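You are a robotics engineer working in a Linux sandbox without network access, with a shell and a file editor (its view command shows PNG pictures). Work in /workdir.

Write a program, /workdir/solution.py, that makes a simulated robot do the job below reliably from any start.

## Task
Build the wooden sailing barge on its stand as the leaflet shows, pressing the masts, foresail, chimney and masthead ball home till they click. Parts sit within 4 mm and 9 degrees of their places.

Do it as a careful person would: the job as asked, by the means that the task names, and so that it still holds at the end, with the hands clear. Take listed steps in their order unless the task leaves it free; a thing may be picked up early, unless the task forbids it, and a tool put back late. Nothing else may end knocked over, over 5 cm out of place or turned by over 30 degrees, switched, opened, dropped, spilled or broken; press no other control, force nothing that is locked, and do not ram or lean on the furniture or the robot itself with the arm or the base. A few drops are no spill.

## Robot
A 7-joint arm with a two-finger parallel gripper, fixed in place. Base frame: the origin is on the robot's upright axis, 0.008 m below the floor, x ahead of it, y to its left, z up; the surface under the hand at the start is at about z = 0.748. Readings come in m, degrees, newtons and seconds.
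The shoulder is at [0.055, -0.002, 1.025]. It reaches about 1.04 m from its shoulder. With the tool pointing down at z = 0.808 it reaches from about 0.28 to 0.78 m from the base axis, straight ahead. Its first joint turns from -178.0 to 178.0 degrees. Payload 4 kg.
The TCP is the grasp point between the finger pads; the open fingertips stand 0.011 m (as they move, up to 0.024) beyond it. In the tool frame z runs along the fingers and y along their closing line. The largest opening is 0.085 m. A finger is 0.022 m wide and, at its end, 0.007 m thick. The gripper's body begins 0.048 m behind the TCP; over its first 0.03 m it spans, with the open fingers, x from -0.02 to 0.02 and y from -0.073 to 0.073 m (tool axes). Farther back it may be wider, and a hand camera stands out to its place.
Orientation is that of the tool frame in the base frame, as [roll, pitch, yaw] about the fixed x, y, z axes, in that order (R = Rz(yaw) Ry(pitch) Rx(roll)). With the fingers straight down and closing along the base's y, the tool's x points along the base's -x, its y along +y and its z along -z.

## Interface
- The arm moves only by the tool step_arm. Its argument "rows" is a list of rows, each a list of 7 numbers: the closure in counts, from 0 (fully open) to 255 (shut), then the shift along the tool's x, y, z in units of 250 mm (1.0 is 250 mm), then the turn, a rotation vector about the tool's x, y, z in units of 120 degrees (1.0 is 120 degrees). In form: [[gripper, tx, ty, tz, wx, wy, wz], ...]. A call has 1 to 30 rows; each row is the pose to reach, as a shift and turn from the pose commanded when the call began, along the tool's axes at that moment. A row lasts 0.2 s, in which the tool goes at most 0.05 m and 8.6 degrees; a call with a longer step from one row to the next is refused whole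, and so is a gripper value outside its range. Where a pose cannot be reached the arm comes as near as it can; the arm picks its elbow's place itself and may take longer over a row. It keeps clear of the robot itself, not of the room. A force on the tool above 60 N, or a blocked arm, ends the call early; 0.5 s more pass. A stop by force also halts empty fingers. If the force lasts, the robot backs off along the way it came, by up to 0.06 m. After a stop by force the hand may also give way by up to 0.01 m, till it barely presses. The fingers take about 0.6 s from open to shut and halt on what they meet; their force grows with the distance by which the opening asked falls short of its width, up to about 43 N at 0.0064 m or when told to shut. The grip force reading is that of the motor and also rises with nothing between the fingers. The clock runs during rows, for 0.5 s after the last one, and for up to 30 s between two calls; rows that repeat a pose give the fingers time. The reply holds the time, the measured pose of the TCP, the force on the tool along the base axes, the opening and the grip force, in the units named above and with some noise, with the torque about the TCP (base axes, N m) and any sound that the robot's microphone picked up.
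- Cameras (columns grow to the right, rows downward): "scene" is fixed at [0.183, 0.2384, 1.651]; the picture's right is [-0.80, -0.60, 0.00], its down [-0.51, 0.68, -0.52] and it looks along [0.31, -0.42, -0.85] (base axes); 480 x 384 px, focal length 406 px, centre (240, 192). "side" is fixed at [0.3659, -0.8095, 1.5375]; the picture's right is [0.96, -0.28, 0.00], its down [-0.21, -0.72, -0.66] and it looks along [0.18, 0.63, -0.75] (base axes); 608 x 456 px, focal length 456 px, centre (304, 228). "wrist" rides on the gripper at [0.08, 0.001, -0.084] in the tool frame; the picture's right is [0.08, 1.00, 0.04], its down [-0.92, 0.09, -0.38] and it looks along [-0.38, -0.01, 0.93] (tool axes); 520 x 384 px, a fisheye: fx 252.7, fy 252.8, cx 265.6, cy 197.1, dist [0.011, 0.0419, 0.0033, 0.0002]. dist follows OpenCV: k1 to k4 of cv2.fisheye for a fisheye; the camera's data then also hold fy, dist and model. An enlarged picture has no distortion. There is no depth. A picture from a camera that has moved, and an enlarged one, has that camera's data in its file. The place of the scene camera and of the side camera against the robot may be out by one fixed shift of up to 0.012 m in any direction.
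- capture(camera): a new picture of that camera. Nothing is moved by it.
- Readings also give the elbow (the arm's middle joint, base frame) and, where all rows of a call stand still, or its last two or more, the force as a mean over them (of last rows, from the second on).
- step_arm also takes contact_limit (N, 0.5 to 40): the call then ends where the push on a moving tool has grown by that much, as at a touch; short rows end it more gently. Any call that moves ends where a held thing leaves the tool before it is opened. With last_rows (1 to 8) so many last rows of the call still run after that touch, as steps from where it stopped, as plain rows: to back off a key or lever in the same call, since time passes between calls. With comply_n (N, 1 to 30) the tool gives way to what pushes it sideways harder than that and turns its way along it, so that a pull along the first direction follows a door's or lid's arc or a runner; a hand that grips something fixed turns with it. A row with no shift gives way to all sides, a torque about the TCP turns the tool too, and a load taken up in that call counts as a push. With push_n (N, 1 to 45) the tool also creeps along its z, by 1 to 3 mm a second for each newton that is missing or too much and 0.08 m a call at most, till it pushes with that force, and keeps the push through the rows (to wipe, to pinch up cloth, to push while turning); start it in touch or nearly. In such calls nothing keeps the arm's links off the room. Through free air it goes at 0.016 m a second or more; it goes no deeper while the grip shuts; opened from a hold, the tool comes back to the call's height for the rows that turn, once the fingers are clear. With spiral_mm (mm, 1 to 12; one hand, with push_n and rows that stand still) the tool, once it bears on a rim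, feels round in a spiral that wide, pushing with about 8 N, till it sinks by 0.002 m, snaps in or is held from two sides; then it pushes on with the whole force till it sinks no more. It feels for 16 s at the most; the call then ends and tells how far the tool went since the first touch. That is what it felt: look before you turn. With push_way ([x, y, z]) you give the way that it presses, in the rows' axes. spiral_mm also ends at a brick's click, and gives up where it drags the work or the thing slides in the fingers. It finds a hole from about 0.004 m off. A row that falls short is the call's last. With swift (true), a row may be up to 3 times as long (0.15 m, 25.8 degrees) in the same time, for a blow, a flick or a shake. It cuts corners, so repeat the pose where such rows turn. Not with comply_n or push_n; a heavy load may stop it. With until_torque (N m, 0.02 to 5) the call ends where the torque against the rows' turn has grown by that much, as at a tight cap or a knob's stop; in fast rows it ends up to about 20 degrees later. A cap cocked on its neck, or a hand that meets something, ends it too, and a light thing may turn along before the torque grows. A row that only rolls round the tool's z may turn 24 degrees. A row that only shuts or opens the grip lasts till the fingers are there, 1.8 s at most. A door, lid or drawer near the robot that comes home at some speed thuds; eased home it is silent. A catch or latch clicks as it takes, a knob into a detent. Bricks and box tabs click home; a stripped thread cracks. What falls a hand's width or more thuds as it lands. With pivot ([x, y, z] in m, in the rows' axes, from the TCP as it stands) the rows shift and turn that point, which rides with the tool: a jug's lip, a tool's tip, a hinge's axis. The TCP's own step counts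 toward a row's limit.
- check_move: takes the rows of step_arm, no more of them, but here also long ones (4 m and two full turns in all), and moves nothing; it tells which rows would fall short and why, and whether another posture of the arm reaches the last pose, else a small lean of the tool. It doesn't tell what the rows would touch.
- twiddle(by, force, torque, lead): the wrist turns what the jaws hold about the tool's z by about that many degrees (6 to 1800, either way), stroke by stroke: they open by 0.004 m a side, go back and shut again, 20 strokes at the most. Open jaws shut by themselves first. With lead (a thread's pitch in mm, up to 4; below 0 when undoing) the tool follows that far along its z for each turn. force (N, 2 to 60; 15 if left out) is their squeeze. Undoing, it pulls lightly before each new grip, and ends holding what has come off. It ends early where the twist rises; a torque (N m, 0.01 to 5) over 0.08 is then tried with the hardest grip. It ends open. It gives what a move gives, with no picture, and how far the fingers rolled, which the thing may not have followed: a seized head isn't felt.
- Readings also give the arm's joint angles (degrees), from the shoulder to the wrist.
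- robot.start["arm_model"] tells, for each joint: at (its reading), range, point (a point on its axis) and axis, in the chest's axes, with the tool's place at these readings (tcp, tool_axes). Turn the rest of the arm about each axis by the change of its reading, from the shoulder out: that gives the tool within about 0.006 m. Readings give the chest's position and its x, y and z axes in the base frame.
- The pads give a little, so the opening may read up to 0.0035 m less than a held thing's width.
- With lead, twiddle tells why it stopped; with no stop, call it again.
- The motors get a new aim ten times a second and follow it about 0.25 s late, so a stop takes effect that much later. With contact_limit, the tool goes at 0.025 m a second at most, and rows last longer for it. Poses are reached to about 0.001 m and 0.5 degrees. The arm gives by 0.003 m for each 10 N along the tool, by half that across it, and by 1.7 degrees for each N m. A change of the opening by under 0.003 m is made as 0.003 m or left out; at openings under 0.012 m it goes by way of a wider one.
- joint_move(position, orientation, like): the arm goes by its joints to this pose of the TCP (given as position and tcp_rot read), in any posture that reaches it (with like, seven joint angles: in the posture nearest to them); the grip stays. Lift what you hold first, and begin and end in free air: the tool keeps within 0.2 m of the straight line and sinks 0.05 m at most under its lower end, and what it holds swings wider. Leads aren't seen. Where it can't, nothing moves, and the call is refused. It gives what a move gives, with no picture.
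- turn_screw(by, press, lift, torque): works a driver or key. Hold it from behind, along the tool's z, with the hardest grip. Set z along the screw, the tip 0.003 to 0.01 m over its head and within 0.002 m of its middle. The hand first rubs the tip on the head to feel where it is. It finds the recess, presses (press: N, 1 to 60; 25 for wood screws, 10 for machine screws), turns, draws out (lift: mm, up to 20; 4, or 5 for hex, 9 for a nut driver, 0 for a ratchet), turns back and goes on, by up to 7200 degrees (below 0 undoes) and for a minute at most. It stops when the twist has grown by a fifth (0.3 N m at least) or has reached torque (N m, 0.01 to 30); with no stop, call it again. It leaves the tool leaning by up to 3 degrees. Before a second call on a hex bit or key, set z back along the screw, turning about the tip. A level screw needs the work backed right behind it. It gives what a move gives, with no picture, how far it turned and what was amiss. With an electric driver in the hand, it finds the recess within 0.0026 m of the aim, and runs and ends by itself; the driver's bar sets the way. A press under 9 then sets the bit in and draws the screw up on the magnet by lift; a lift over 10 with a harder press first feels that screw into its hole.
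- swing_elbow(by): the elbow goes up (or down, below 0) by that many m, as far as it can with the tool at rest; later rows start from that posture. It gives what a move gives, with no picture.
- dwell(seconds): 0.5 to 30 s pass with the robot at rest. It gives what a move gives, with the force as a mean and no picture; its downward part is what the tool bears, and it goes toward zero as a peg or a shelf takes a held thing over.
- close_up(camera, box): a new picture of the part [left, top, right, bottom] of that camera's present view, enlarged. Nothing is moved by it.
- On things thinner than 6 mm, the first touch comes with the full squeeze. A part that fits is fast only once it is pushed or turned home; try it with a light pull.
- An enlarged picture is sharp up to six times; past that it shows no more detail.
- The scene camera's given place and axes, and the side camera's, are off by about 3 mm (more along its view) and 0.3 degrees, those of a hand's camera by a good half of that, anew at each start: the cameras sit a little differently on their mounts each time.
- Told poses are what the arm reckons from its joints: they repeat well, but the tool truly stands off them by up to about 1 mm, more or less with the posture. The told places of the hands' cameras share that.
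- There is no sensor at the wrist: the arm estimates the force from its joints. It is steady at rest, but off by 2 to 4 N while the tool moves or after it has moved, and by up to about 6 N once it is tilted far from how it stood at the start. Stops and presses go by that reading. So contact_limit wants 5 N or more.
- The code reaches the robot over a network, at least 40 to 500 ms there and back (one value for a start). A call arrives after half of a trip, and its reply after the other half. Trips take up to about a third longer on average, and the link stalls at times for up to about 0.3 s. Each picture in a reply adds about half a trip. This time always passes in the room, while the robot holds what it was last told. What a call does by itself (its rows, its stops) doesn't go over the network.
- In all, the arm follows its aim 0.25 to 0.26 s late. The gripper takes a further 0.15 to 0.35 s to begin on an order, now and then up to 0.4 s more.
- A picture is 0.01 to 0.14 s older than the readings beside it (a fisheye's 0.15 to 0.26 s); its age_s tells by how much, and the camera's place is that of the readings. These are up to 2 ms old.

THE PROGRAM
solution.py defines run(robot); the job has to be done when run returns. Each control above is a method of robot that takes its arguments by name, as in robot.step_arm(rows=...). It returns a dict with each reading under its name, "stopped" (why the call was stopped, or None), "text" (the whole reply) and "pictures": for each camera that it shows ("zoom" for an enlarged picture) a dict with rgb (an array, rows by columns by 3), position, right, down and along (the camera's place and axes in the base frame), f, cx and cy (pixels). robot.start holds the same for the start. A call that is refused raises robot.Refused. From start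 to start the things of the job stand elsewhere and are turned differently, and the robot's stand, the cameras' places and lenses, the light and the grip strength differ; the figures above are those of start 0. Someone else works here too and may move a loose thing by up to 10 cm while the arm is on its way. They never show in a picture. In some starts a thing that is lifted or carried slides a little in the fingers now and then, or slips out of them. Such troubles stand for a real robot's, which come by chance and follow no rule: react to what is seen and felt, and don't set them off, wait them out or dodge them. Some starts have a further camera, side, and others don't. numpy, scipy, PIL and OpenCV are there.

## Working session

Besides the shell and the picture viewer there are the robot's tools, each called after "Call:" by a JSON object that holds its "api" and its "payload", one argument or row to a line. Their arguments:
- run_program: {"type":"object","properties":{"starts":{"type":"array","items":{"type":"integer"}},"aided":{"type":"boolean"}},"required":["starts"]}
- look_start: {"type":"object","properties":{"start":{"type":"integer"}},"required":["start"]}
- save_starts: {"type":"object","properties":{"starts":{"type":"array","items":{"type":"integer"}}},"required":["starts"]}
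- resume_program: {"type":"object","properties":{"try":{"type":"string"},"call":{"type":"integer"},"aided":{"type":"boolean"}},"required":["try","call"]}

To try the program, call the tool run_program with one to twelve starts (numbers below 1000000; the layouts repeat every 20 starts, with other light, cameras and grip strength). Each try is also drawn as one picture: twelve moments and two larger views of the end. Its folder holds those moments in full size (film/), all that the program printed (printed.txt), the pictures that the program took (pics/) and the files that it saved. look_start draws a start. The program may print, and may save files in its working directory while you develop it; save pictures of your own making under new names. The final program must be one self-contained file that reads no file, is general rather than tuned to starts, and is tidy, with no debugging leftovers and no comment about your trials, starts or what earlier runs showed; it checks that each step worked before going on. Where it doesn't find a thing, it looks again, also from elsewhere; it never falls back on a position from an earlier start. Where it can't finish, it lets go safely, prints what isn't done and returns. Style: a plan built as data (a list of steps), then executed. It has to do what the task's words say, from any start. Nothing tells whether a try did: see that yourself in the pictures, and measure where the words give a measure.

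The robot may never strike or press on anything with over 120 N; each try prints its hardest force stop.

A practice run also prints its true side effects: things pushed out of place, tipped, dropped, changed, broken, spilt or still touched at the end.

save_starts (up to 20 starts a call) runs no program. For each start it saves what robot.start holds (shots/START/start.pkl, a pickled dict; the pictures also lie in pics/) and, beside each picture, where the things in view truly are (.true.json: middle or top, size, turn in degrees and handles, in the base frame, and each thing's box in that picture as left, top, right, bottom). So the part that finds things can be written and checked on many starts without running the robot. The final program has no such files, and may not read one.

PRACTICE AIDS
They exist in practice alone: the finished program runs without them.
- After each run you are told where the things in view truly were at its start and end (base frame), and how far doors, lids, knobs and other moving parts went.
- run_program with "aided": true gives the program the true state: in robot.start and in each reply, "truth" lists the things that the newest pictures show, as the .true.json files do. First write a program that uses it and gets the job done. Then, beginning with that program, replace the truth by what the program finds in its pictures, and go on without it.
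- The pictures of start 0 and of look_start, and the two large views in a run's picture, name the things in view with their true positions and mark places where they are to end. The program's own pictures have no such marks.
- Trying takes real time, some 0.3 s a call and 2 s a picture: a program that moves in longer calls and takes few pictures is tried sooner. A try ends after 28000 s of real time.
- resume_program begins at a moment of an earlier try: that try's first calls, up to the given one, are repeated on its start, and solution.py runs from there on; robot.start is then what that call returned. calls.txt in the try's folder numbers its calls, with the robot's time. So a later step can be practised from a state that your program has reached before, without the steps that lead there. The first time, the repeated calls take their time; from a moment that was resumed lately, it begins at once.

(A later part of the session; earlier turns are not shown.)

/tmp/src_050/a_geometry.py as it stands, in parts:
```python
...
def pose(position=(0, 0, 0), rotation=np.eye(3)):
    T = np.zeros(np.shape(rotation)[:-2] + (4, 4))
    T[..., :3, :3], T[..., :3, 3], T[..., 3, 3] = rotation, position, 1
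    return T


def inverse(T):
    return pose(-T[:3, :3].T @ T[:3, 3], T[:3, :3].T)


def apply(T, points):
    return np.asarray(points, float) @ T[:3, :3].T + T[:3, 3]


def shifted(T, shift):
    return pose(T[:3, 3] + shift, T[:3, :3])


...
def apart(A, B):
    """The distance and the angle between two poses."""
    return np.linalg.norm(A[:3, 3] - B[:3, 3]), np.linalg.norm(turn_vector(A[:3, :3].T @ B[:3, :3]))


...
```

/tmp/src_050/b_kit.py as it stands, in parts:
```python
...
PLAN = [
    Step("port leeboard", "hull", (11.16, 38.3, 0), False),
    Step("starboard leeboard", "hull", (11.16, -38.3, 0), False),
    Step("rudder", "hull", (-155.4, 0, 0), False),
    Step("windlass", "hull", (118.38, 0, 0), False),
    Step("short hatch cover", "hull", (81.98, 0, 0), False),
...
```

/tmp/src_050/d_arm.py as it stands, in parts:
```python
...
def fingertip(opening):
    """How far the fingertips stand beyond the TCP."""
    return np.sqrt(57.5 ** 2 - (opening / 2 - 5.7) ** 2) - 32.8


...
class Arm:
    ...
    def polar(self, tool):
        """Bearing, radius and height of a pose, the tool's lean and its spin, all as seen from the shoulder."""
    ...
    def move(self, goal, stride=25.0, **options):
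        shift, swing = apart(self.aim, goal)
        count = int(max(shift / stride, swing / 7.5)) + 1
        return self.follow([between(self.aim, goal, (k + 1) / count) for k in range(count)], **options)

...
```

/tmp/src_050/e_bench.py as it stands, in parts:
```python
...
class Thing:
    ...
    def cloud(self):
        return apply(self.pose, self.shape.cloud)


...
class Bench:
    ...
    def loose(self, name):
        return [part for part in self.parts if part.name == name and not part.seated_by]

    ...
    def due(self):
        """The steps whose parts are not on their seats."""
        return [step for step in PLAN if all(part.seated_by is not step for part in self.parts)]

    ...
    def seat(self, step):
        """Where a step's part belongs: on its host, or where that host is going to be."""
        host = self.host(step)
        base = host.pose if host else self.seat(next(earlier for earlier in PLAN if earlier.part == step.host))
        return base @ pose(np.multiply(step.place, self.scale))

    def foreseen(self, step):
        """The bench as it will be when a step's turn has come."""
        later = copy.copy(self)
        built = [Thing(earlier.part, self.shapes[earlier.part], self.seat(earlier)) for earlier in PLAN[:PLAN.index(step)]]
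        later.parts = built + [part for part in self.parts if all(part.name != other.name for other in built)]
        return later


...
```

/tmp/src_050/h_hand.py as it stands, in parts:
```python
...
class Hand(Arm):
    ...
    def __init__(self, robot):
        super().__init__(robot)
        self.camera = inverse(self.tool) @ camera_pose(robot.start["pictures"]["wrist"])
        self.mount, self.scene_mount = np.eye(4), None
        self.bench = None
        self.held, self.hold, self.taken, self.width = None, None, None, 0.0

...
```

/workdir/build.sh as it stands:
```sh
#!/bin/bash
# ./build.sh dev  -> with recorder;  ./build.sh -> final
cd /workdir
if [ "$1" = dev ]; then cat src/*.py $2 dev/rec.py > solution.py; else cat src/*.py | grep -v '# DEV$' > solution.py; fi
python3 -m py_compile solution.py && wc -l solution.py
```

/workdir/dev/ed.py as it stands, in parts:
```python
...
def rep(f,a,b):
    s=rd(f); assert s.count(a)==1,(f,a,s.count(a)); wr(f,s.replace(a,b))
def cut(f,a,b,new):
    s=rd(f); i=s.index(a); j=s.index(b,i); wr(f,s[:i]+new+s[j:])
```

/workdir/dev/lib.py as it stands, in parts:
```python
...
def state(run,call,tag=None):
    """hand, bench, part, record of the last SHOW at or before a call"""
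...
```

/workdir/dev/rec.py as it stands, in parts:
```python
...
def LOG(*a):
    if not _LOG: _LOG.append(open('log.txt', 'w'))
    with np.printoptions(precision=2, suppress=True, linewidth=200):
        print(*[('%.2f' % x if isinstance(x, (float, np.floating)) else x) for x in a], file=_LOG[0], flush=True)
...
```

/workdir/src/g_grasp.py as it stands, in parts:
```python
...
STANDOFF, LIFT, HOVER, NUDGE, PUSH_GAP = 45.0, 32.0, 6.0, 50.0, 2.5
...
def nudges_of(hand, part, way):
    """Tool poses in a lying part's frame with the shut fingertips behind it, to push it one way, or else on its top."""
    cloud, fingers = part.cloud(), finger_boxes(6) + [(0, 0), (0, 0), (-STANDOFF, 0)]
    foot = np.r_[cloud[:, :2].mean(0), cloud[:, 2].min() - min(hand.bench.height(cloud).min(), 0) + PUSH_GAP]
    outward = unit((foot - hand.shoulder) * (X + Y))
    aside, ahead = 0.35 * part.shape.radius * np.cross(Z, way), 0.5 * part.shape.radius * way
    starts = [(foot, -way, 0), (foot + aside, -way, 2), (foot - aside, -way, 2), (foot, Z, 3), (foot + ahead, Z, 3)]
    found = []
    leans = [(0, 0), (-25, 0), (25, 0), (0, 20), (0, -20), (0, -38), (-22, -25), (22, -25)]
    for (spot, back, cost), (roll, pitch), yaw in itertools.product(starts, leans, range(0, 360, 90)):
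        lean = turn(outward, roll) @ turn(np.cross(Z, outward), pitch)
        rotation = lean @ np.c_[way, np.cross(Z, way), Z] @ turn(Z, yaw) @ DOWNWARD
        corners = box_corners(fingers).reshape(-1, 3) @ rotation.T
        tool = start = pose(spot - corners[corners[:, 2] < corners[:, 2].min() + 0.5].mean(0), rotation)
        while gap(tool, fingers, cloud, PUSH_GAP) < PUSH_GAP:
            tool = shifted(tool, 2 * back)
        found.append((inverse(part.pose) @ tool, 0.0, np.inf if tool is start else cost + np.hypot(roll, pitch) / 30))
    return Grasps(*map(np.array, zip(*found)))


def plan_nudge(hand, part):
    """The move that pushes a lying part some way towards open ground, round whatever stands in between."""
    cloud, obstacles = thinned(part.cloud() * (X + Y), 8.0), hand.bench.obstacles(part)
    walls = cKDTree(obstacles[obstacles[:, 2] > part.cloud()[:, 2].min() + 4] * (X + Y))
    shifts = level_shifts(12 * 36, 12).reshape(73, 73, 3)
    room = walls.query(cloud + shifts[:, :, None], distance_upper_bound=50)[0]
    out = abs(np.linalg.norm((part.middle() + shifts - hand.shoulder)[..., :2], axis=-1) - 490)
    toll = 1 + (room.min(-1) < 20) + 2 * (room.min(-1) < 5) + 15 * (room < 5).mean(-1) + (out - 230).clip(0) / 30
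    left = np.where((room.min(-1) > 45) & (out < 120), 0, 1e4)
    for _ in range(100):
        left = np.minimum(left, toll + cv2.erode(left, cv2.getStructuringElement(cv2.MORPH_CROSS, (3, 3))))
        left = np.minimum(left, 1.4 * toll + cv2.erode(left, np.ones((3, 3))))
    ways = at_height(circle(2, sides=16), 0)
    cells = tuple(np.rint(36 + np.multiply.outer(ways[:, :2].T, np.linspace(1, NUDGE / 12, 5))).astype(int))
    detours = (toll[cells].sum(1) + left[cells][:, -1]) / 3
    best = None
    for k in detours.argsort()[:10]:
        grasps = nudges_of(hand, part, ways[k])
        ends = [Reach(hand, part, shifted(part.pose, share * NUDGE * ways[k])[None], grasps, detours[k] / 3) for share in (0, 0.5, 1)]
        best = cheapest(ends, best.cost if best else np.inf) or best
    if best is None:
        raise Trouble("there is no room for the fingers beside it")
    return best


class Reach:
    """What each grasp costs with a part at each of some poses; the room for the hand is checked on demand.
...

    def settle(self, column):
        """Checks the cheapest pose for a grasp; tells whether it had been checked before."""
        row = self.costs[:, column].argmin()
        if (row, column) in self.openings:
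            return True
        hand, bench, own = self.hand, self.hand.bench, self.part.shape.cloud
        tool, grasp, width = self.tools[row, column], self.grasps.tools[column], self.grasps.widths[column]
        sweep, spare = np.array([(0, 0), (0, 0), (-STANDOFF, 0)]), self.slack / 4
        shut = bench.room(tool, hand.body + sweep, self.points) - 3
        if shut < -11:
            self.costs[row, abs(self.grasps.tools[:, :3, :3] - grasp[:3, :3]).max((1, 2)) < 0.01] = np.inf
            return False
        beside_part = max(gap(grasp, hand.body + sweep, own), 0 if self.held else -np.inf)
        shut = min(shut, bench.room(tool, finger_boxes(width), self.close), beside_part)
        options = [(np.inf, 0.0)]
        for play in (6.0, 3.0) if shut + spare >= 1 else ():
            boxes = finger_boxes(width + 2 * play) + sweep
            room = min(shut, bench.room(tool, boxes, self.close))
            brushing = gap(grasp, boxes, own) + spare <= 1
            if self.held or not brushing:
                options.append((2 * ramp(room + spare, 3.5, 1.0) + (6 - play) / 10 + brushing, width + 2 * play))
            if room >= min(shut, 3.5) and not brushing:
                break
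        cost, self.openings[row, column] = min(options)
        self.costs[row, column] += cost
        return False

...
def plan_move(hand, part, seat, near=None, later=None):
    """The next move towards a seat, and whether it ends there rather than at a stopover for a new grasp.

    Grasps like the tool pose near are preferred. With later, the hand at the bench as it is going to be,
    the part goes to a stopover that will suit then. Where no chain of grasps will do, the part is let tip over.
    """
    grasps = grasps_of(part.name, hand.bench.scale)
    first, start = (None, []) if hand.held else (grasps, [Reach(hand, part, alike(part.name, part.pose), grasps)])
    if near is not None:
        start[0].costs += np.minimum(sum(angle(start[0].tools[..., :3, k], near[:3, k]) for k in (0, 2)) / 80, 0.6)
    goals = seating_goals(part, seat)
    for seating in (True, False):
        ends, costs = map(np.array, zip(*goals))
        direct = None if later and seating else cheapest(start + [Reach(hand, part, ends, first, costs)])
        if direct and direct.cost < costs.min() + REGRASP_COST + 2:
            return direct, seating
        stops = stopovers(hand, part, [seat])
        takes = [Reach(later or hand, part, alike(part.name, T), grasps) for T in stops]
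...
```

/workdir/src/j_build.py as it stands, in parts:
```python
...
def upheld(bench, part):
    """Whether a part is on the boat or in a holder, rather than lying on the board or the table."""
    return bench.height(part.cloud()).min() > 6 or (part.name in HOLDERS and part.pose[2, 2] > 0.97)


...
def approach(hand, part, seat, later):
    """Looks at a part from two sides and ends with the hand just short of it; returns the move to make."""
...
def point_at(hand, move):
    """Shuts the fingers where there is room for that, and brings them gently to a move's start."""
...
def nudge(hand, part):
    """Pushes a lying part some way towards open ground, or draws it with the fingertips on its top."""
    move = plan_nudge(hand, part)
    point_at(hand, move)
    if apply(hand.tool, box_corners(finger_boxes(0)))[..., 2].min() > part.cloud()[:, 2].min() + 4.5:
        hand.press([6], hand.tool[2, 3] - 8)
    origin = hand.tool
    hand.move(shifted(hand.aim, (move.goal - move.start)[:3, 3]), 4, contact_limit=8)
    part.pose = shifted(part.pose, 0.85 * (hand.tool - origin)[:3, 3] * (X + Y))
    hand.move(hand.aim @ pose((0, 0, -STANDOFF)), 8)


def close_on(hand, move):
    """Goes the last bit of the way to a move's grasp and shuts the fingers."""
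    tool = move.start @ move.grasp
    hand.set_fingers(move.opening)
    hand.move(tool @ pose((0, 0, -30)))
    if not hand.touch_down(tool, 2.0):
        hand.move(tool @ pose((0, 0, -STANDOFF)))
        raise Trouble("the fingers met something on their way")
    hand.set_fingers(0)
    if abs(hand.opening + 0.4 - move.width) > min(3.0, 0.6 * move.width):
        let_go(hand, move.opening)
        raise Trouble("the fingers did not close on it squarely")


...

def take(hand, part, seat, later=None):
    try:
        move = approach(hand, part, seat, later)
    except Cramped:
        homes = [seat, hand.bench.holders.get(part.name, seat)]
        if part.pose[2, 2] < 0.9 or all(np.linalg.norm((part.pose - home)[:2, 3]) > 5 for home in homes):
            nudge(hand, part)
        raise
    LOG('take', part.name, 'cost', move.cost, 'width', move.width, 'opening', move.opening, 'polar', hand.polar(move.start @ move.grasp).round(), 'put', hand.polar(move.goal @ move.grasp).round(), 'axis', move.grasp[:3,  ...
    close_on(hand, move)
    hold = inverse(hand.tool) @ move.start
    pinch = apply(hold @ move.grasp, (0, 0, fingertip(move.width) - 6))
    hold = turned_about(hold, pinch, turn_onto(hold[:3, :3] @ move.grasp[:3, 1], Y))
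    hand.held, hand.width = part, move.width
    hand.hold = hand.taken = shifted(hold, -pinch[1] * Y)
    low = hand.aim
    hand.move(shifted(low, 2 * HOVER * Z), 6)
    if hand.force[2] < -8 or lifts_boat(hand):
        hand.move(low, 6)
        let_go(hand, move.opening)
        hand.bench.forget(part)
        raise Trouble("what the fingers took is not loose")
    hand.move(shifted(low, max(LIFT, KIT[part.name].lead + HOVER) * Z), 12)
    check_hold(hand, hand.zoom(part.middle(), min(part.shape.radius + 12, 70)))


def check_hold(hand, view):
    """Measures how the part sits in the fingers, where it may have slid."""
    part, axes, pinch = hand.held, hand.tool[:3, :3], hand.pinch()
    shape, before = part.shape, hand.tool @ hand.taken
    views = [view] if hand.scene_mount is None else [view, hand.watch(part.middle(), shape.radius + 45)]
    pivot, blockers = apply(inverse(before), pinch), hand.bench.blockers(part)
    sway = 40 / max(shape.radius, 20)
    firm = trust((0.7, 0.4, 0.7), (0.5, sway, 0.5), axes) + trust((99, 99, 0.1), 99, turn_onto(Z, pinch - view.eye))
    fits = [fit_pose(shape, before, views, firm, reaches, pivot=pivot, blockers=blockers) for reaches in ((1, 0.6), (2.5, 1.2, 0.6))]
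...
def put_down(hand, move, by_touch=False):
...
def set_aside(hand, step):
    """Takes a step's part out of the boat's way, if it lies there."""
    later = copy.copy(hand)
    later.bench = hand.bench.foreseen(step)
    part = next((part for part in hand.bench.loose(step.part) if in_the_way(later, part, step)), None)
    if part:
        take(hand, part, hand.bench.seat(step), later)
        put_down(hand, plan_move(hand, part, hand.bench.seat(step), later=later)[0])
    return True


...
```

View /workdir/pics/a.png

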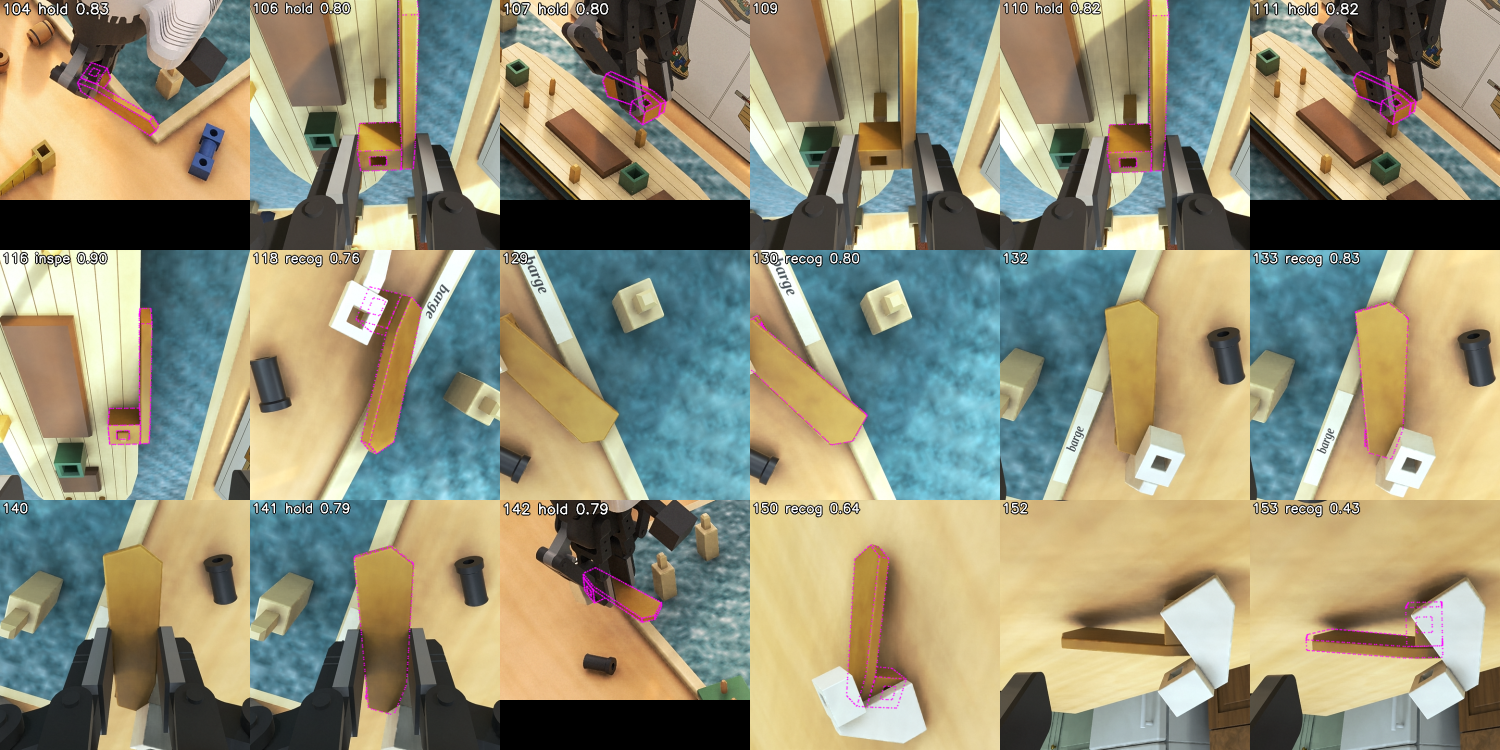

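```bash
cd /workdir && rm -rf /tmp/src_052 && cp -r src /tmp/src_052 && python3 - <<'E'
exec(open('/workdir/dev/ed.py').read())
rep('g_grasp.py','''    starts = [(foot, -way, 0), (foot + aside, -way, 2), (foot - aside, -way, 2), (foot, Z, 3), (foot + ahead, Z, 3)]
''','''    tops = [cloud[(cloud[:, 2] - np.hypot(*(cloud - spot).T[:2])).argmax()] for spot in (foot, foot + ahead)]
    starts = [(foot, -way, 0), (foot + aside, -way, 2), (foot - aside, -way, 2)] + [(np.r_[top[:2], foot[2]], Z, 3) for top in tops]
''')
rep('g_grasp.py','''        ends = [Reach(hand, part, shifted(part.pose, share * NUDGE * ways[k])[None], grasps, detours[k] / 3) for share in (0, 0.5, 1)]
''','''        ends = [Reach(hand, part, shifted(part.pose, share * NUDGE * ways[k])[None], grasps, detours[k] / 3) for share in (0, 0.5, 1)]
        ends[0].shun(hand.tried)
''')
rep('g_grasp.py','''    def settle(self, column):''','''    def shun(self, tools):
        """Makes the grasps dearer that are like some tool poses; for shut fingers only the place counts."""
        tip = np.r_[0, 0, fingertip(0), 1]
        for tool in tools:
            aligned = np.where(self.grasps.widths > 0, self.tools[..., :3, 1] @ tool[:3, 1], 1)
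            self.costs += 2 * aligned ** 2 * np.exp(-(np.linalg.norm((self.tools - tool) @ tip, axis=-1) / 10) ** 2)

    def settle(self, column):''')
rep('g_grasp.py','''    if near is not None:
        start[0].costs''','''    if start:
        start[0].shun(hand.tried)
    if near is not None:
        start[0].costs''')
rep('h_hand.py','''        self.bench = None
''','''        self.bench, self.tried = None, []
''')
rep('j_build.py','''    move = plan_nudge(hand, part)
    point_at(hand, move)
''','''    move = plan_nudge(hand, part)
    hand.tried.append(move.start @ move.grasp)
    point_at(hand, move)
''')
cut('j_build.py','def take(hand, part, seat, later=None):',"    LOG('take', part.name",'''def pick_up(hand, part, move):
''')
s=open('/workdir/src/j_build.py').read(); i=s.index('def pick_up'); print(s[i:i+330])
E
```

```text
def pick_up(hand, part, move):
    LOG('take', part.name, 'cost', move.cost, 'width', move.width, 'opening', move.opening, 'polar', hand.polar(move.start @ move.grasp).round(), 'put', hand.polar(move.goal @ move.grasp).round(), 'axis', move.grasp[:3, 1].round(1), 'tip', apply(move.grasp, (0, 0, fingertip(move.width))).round())  
```

```bash
cd /workdir && python3 - <<'E'
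exec(open('/workdir/dev/ed.py').read())
rep('j_build.py','''    close_on(hand, move)
    hold = inverse(hand.tool) @ move.start
''','''    hand.tried.append(move.start @ move.grasp)
    close_on(hand, move)
    hand.tried.clear()
    hold = inverse(hand.tool) @ move.start
''')
rep('j_build.py','''def check_hold(hand, view):''','''def foreseeing(hand, step):
    """The hand at the bench as it will be when a step's turn has come."""
    later = copy.copy(hand)
    later.bench = hand.bench.foreseen(step)
    return later


def move_neighbour(hand, part, within):
    """Takes a loose part that lies that near another one to a free spot; tells whether one could be grasped."""
    bench, outline = hand.bench, cKDTree(part.cloud()[:, :2])
    neighbours = {other: step for step in bench.due() for other in bench.loose(step.part)
                  if other is not part and not upheld(bench, other) and outline.query(other.cloud()[:, :2])[0].min() < within}
    for other, step in neighbours.items():
        later = foreseeing(hand, step)
        try:
            move = approach(hand, other, bench.seat(step), later)
        except Cramped:
            continue
        LOG('MOVE NEIGHBOUR', other.name, within); print('NEIGHBOUR', other.name, within)  # DEV
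        pick_up(hand, other, move)
        put_down(hand, plan_move(hand, other, bench.seat(step), later=later)[0])
        return True
    return False


def take(hand, part, seat, later=None):
    """Picks a part up, once nothing lies against it; if no grasp has room, some is made for the next go."""
    move_neighbour(hand, part, 1.5)
    try:
        move = approach(hand, part, seat, later)
    except Cramped:
        homes = [seat, hand.bench.holders.get(part.name, seat)]
        at_home = part.pose[2, 2] > 0.9 and any(np.linalg.norm((part.pose - home)[:2, 3]) < 5 for home in homes)
        if not (move_neighbour(hand, part, 25) or at_home):
            nudge(hand, part)
        raise
    pick_up(hand, part, move)


def check_hold(hand, view):''')
rep('j_build.py','''    later = copy.copy(hand)
    later.bench = hand.bench.foreseen(step)
    part = next(''','''    later = foreseeing(hand, step)
    part = next(''')
E
./build.sh dev; cat > /tmp/t182.py <<'E'
exec(open('/workdir/dev/lib.py').read())
h,b,p,S,rec=state('052_start182',258,'recognise')
for s in PLAN:
    c=[t for t in b.parts if t.seated and t.name==s.part and not t.seated_by]
    if c: min(c,key=lambda t:apart(t.pose,b.seat(s))[0]).seated_by=s
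for i in range(3):
    m=plan_nudge(h,p); h.tried.append(m.start@m.grasp); print(round(m.cost,1),h.polar(m.start@m.grasp).round(),apply(m.grasp,(0,0,fingertip(0))).round(),(m.goal-m.start)[:3,3])
r=b.loose('rudder')[0]; print(cKDTree(p.cloud()[:,:2]).query(r.cloud()[:,:2])[0].min())
m,f=plan_move(h,r,b.seat(PLAN[2]),later=foreseeing(h,PLAN[2])); print(m.cost,h.polar(m.start@m.grasp).round(),h.polar(m.goal@m.grasp).round())
E
python3 /tmp/t182.py
```

```text
2466 solution.py
5.1 [ 54. 366. 789.   0.   0. -31.] [-40. -10.   9.] [46.19 19.13  0.  ]
5.8 [ 53. 357. 789.   0.   0. -30.] [-30. -10.  13.] [46.19 19.13  0.  ]
6.2 [ 55. 348. 769.  25.  -1. -55.] [-29. -38.  -5.] [50.  0.  0.]
2.3946648931314694Traceback (most recent call last):
  File "/tmp/t182.py", line 9, in <module>
    m,f=plan_move(h,r,b.seat(PLAN[2]),later=foreseeing(h,PLAN[2])); print(m.cost,h.polar(m.start@m.grasp).round(),h.polar(m.goal@m.grasp).round())
        ~~~~~~~~~^^^^^^^^^^^^^^^^^^^^^^^^^^^^^^^^^^^^^^^^^^^^^^^^^
  File "/workdir/src/g_grasp.py", line 281, in plan_move
    raise Cramped("there is no room to grasp it")
Cramped: there is no room to grasp it
```

```bash
cd /workdir && ls && cat build.sh && wc -l src/* && ls runs | tail -15
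```

```text
__pycache__
build.sh
dev
pics
runs
shots
solution.py
src
start0
stats0.py
#!/bin/bash
# ./build.sh dev  -> with recorder;  ./build.sh -> final
cd /workdir
if [ "$1" = dev ]; then cat src/*.py $2 dev/rec.py > solution.py; else cat src/*.py | grep -v '# DEV$' > solution.py; fi
python3 -m py_compile solution.py && wc -l solution.py
   237 src/a_geometry.py
   150 src/b_kit.py
   201 src/c_vision.py
   188 src/d_arm.py
   186 src/e_bench.py
   230 src/f_spot.py
   283 src/g_grasp.py
   160 src/h_hand.py
   105 src/i_survey.py
   666 src/j_build.py
  2406 total
050_start178
050_start179
051_start173
052_start180
052_start181
052_start182
052_start183
052_start184
052_start185
052_start186
052_start187
052_start188
052_start191
052_start193
052_start194
```

```bash
cd /workdir && diff -r /tmp/src_052 src | head -220
```

```text
diff -r /tmp/src_052/g_grasp.py src/g_grasp.py
72c72,73
<     starts = [(foot, -way, 0), (foot + aside, -way, 2), (foot - aside, -way, 2), (foot, Z, 3), (foot + ahead, Z, 3)]
---
>     tops = [cloud[(cloud[:, 2] - np.hypot(*(cloud - spot).T[:2])).argmax()] for spot in (foot, foot + ahead)]
>     starts = [(foot, -way, 0), (foot + aside, -way, 2), (foot - aside, -way, 2)] + [(np.r_[top[:2], foot[2]], Z, 3) for top in tops]
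104a106
>         ends[0].shun(hand.tried)
139a142,148
>     def shun(self, tools):
>         """Makes the grasps dearer that are like some tool poses; for shut fingers only the place counts."""
>         tip = np.r_[0, 0, fingertip(0), 1]
>         for tool in tools:
>             aligned = np.where(self.grasps.widths > 0, self.tools[..., :3, 1] @ tool[:3, 1], 1)
>             self.costs += 2 * aligned ** 2 * np.exp(-(np.linalg.norm((self.tools - tool) @ tip, axis=-1) / 10) ** 2)
> 
244a254,255
>     if start:
>         start[0].shun(hand.tried)
diff -r /tmp/src_052/h_hand.py src/h_hand.py
10c10
<         self.bench = None
---
>         self.bench, self.tried = None, []
diff -r /tmp/src_052/j_build.py src/j_build.py
172a173
>     hand.tried.append(move.start @ move.grasp)
209,216c210
< def take(hand, part, seat, later=None):
<     try:
<         move = approach(hand, part, seat, later)
<     except Cramped:
<         homes = [seat, hand.bench.holders.get(part.name, seat)]
<         if part.pose[2, 2] < 0.9 or all(np.linalg.norm((part.pose - home)[:2, 3]) > 5 for home in homes):
<             nudge(hand, part)
<         raise
---
> def pick_up(hand, part, move):
217a212
>     hand.tried.append(move.start @ move.grasp)
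218a214
>     hand.tried.clear()
234a231,269
> def foreseeing(hand, step):
>     """The hand at the bench as it will be when a step's turn has come."""
>     later = copy.copy(hand)
>     later.bench = hand.bench.foreseen(step)
>     return later
> 
> 
> def move_neighbour(hand, part, within):
>     """Takes a loose part that lies that near another one to a free spot; tells whether one could be grasped."""
>     bench, outline = hand.bench, cKDTree(part.cloud()[:, :2])
>     neighbours = {other: step for step in bench.due() for other in bench.loose(step.part)
>                   if other is not part and not upheld(bench, other) and outline.query(other.cloud()[:, :2])[0].min() < within}
>     for other, step in neighbours.items():
>         later = foreseeing(hand, step)
>         try:
>             move = approach(hand, other, bench.seat(step), later)
>         except Cramped:
>             continue
>         LOG('MOVE NEIGHBOUR', other.name, within); print('NEIGHBOUR', other.name, within)  # DEV
>         pick_up(hand, other, move)
>         put_down(hand, plan_move(hand, other, bench.seat(step), later=later)[0])
>         return True
>     return False
> 
> 
> def take(hand, part, seat, later=None):
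>     """Picks a part up, once nothing lies against it; if no grasp has room, some is made for the next go."""
>     move_neighbour(hand, part, 1.5)
>     try:
>         move = approach(hand, part, seat, later)
>     except Cramped:
>         homes = [seat, hand.bench.holders.get(part.name, seat)]
>         at_home = part.pose[2, 2] > 0.9 and any(np.linalg.norm((part.pose - home)[:2, 3]) < 5 for home in homes)
>         if not (move_neighbour(hand, part, 25) or at_home):
>             nudge(hand, part)
>         raise
>     pick_up(hand, part, move)
> 
> 
520,521c555
<     later = copy.copy(hand)
<     later.bench = hand.bench.foreseen(step)
---
>     later = foreseeing(hand, step)
```

```bash
cd /workdir && time timeout 560 python3 dev/sim.py 0 2 2>&1 | tail -30 | cut -c1-200
```

```text
0 takes 22 56s [('topsai', 7.1), ('barrel', 4.8), ('chimne', 5.6)] []
1 takes 19 21s [('topsai', 5.5)] []
2 takes 22 57s [('port l', 8.1), ('TIP', 36.0), ('starbo', 10.7)] ['port lee 25s']
real	2m15.704s
user	2m13.651s
sys	0m1.630s
```

```bash
cd /workdir && sed -n 120,283p src/g_grasp.py
```

```text
        self.hand, self.part, self.poses = hand, part, poses
        self.grasps = grasps or Grasps(inverse(hand.hold)[None], np.array([hand.width]), np.zeros(1))
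        self.held, self.slack = not grasps, 0.0 if grasps else SLACK
        points = hand.bench.obstacles(part)
        away = np.linalg.norm(points - apply(poses[0], part.shape.middle), axis=1)
        self.close = points[away < part.shape.radius + 90]
        self.points = np.concatenate([self.close, thinned(points[away < part.shape.radius + 420], 9.0)])
        self.tools = poses[:, None] @ self.grasps.tools
        slant = angle(self.tools[..., :3, 2], -Z)
        self.costs = np.where(slant > 100, np.inf, (slant / 55) ** 2) + np.reshape(extra, (-1, 1))
        for width in np.unique(self.grasps.widths):
            columns, corners = self.grasps.widths == width, box_corners(hand.boxes(width)).reshape(-1, 3)
            corners = corners[ConvexHull(corners).vertices]
            lowest = (self.tools[:, columns, 2, :3] @ corners.T).min(-1) + self.tools[:, columns, 2, 3]
            self.costs[:, columns] += np.where(lowest < hand.bench.table - self.slack, np.inf, 0)
        tools = self.tools[np.isfinite(self.costs)]
        passing = [tools, tools @ pose((0, 0, -STANDOFF)), pose((0, 0, KIT[part.name].lead + 3 * HOVER)) @ tools]
        wrists = (False, True) if part.name in HOLDERS and part.pose[2, 2] < 0.7 < poses[0, 2, 2] or hand.cocked else (False,)
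        self.costs[np.isfinite(self.costs)] += np.min([hand.strain(np.array(passing), self.slack, cocked).mean(0)
                                                       + COCKING_COST * cocked for cocked in wrists], 0)
        self.openings = {}

    def shun(self, tools):
        """Makes the grasps dearer that are like some tool poses; for shut fingers only the place counts."""
        tip = np.r_[0, 0, fingertip(0), 1]
        for tool in tools:
            aligned = np.where(self.grasps.widths > 0, self.tools[..., :3, 1] @ tool[:3, 1], 1)
            self.costs += 2 * aligned ** 2 * np.exp(-(np.linalg.norm((self.tools - tool) @ tip, axis=-1) / 10) ** 2)

    def settle(self, column):
        """Checks the cheapest pose for a grasp; tells whether it had been checked before."""
        row = self.costs[:, column].argmin()
        if (row, column) in self.openings:
            return True
        hand, bench, own = self.hand, self.hand.bench, self.part.shape.cloud
        tool, grasp, width = self.tools[row, column], self.grasps.tools[column], self.grasps.widths[column]
        sweep, spare = np.array([(0, 0), (0, 0), (-STANDOFF, 0)]), self.slack / 4
        shut = bench.room(tool, hand.body + sweep, self.points) - 3
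        if shut < -11:
            self.costs[row, abs(self.grasps.tools[:, :3, :3] - grasp[:3, :3]).max((1, 2)) < 0.01] = np.inf
            return False
        beside_part = max(gap(grasp, hand.body + sweep, own), 0 if self.held else -np.inf)
        shut = min(shut, bench.room(tool, finger_boxes(width), self.close), beside_part)
        options = [(np.inf, 0.0)]
        for play in (6.0, 3.0) if shut + spare >= 1 else ():
            boxes = finger_boxes(width + 2 * play) + sweep
            room = min(shut, bench.room(tool, boxes, self.close))
            brushing = gap(grasp, boxes, own) + spare <= 1
            if self.held or not brushing:
                options.append((2 * ramp(room + spare, 3.5, 1.0) + (6 - play) / 10 + brushing, width + 2 * play))
            if room >= min(shut, 3.5) and not brushing:
                break
        cost, self.openings[row, column] = min(options)
        self.costs[row, column] += cost
        return False

    def choice(self, column):
        row = self.costs[:, column].argmin()
        return self.poses[row], self.openings[row, column]


def cheapest(ends, limit=np.inf):
    """The cheapest move with one grasp that suits both of its ends, or None if none is under the limit."""
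    grasps = ends[0].grasps
    total = grasps.costs + sum(end.costs.min(0) for end in ends)
    while total.min() < limit:
        k = total.argmin()
        settled = all(end.settle(k) for end in ends[::-1])
        total[k] = grasps.costs[k] + sum(end.costs[:, k].min() for end in ends)
        if settled and total[k] == total.min() < limit:
            return Move(total[k], grasps.tools[k], grasps.widths[k], *ends[0].choice(k), *ends[-1].choice(k))
    return None


def grounded(bench, shape, T):
    return shifted(T, -bench.height(apply(T, shape.corners)).min() * Z)


def lying_poses(hand, part, rests):
    """Poses of a part, in each of some rotations and yaws, on a free spot that the arm reaches easily."""
    bench = hand.bench
    spots = bench.at(list(itertools.product(range(-280, 281, 14), range(-330, -110, 14), [WATER])))
    free = np.minimum(cKDTree(bench.obstacles(part)[:, :2]).query(spots[:, :2])[0], part.shape.radius + 45)
    merit = (free - abs(np.linalg.norm((spots - hand.shoulder)[:, :2], axis=1) - 490) / 8
             - np.linalg.norm(spots - part.middle(), axis=1) / 25 + 8 * (bench.off_board(spots) < 0)
             - np.maximum(bench.local(spots)[:, 1] + 125 + part.shape.radius, 0) / 3)
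    poses = [pose(spots[merit.argmax()], turn(Z, yaw) @ rest) @ pose(-part.shape.middle)
             for rest in rests for yaw in np.arange(0, yaw_span(part.name, rest), 45)]
    return np.array([grounded(bench, part.shape, T) for T in poses])


def shortfall(bench, name, T):
    """How far an upright mast stands above the bottom of its holder or socket."""
    return min(abs(T[2, 3] - floor) for floor in (bench.water, bench.hull.pose[2, 3])) if name in HOLDERS and T[2, 2] > 0.7 else 0.0


def stopovers(hand, part, seats=()):
    """Where a part can wait for a new grasp: a mast part way in its holder or, if it has fallen, also in its socket."""
    if part.name not in HOLDERS:
        return lying_poses(hand, part, rest_turns(part.name))
    fallen = part.pose[2, 2] < 0.7
    others, sail = cKDTree(hand.bench.obstacles(part)), part.shape.cloud[part.shape.cloud[:, 0] < -15]
    stops = [T @ pose(rise * Z, turn(Z, yaw)) for T in (hand.bench.holders[part.name], *seats[:int(fallen)])
             for rise in ((0, 6, 10) if fallen or hand.held else (0,)) for yaw in (0, 90, 180, 270)]
    stops = [T for T in stops if others.query(apply(T, sail))[0].min() > 6]
    return np.array([*stops, *lying_poses(hand, part, rest_turns(part.name)[:2])] if fallen else stops)


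def seating_goals(part, seat):
    """Pairs of a pose in which a part may be let go on its seat, and a cost."""
    return [(T, drop / 10) for drop in KIT[part.name].drops for T in alike(part.name, shifted(seat, drop * Z))]


def tipping_goals(bench, part, stops, costs):
    """Pairs of a slanting pose from which a part tips into one of some stopovers, and a cost, high if it may fall aside."""
    goals = []
    for k, heading, slant in itertools.product(np.flatnonzero(np.isfinite(costs)), range(0, 360, 90), (18, 36, 54)):
        up = stops[k][2, :3]
        hinge = turn(up, heading) @ unit(np.cross(up, np.eye(3)[abs(up).argmin()]))
        falls = [angle(topples_to(part.name, up @ turn(hinge, slant + 6) + sway * hinge), up) < 12 for sway in (0, -0.15, 0.15)]
        if falls[0]:
            T = grounded(bench, part.shape, stops[k] @ turned_about(np.eye(4), part.shape.middle, turn(hinge, slant)))
            goals += [(same, costs[k] + slant / 18 + 6 * falls.count(False)) for same in alike(part.name, T)]
    return goals


def plan_move(hand, part, seat, near=None, later=None):
    """The next move towards a seat, and whether it ends there rather than at a stopover for a new grasp.

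    Grasps like the tool pose near are preferred. With later, the hand at the bench as it is going to be,
    the part goes to a stopover that will suit then. Where no chain of grasps will do, the part is let tip over.
    """
    grasps = grasps_of(part.name, hand.bench.scale)
    first, start = (None, []) if hand.held else (grasps, [Reach(hand, part, alike(part.name, part.pose), grasps)])
    if start:
        start[0].shun(hand.tried)
    if near is not None:
        start[0].costs += np.minimum(sum(angle(start[0].tools[..., :3, k], near[:3, k]) for k in (0, 2)) / 80, 0.6)
    goals = seating_goals(part, seat)
    for seating in (True, False):
        ends, costs = map(np.array, zip(*goals))
        direct = None if later and seating else cheapest(start + [Reach(hand, part, ends, first, costs)])
        if direct and direct.cost < costs.min() + REGRASP_COST + 2:
            return direct, seating
        stops = stopovers(hand, part, [seat])
        takes = [Reach(later or hand, part, alike(part.name, T), grasps) for T in stops]
        onward, to_go = Reach(later or hand, part, ends, grasps, costs), np.full(len(stops), np.inf)
        poses = np.concatenate([again.poses for again in takes])
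        drops = np.array([shortfall(hand.bench, part.name, T) for T in poses])
        for _ in range(3):
            for k, again in enumerate(takes):
                move = cheapest([again, onward], min(onward.costs.min() + 14, to_go[k]))
                to_go[k] = min(to_go[k], move.cost + REGRASP_COST if move else np.inf)
            extra = np.repeat(to_go, KIT[part.name].turns) + drops / 6
            move = cheapest(start + [Reach(hand, part, poses, first, extra)], direct.cost if direct else np.inf)
            if move or direct:
                return move or direct, seating and not move
            onward = Reach(later or hand, part, poses, grasps, extra)
        goals = seating and part.name not in HOLDERS and tipping_goals(hand.bench, part, stops, to_go)
        if not goals:
            break
    raise Cramped("there is no room to grasp it")
```

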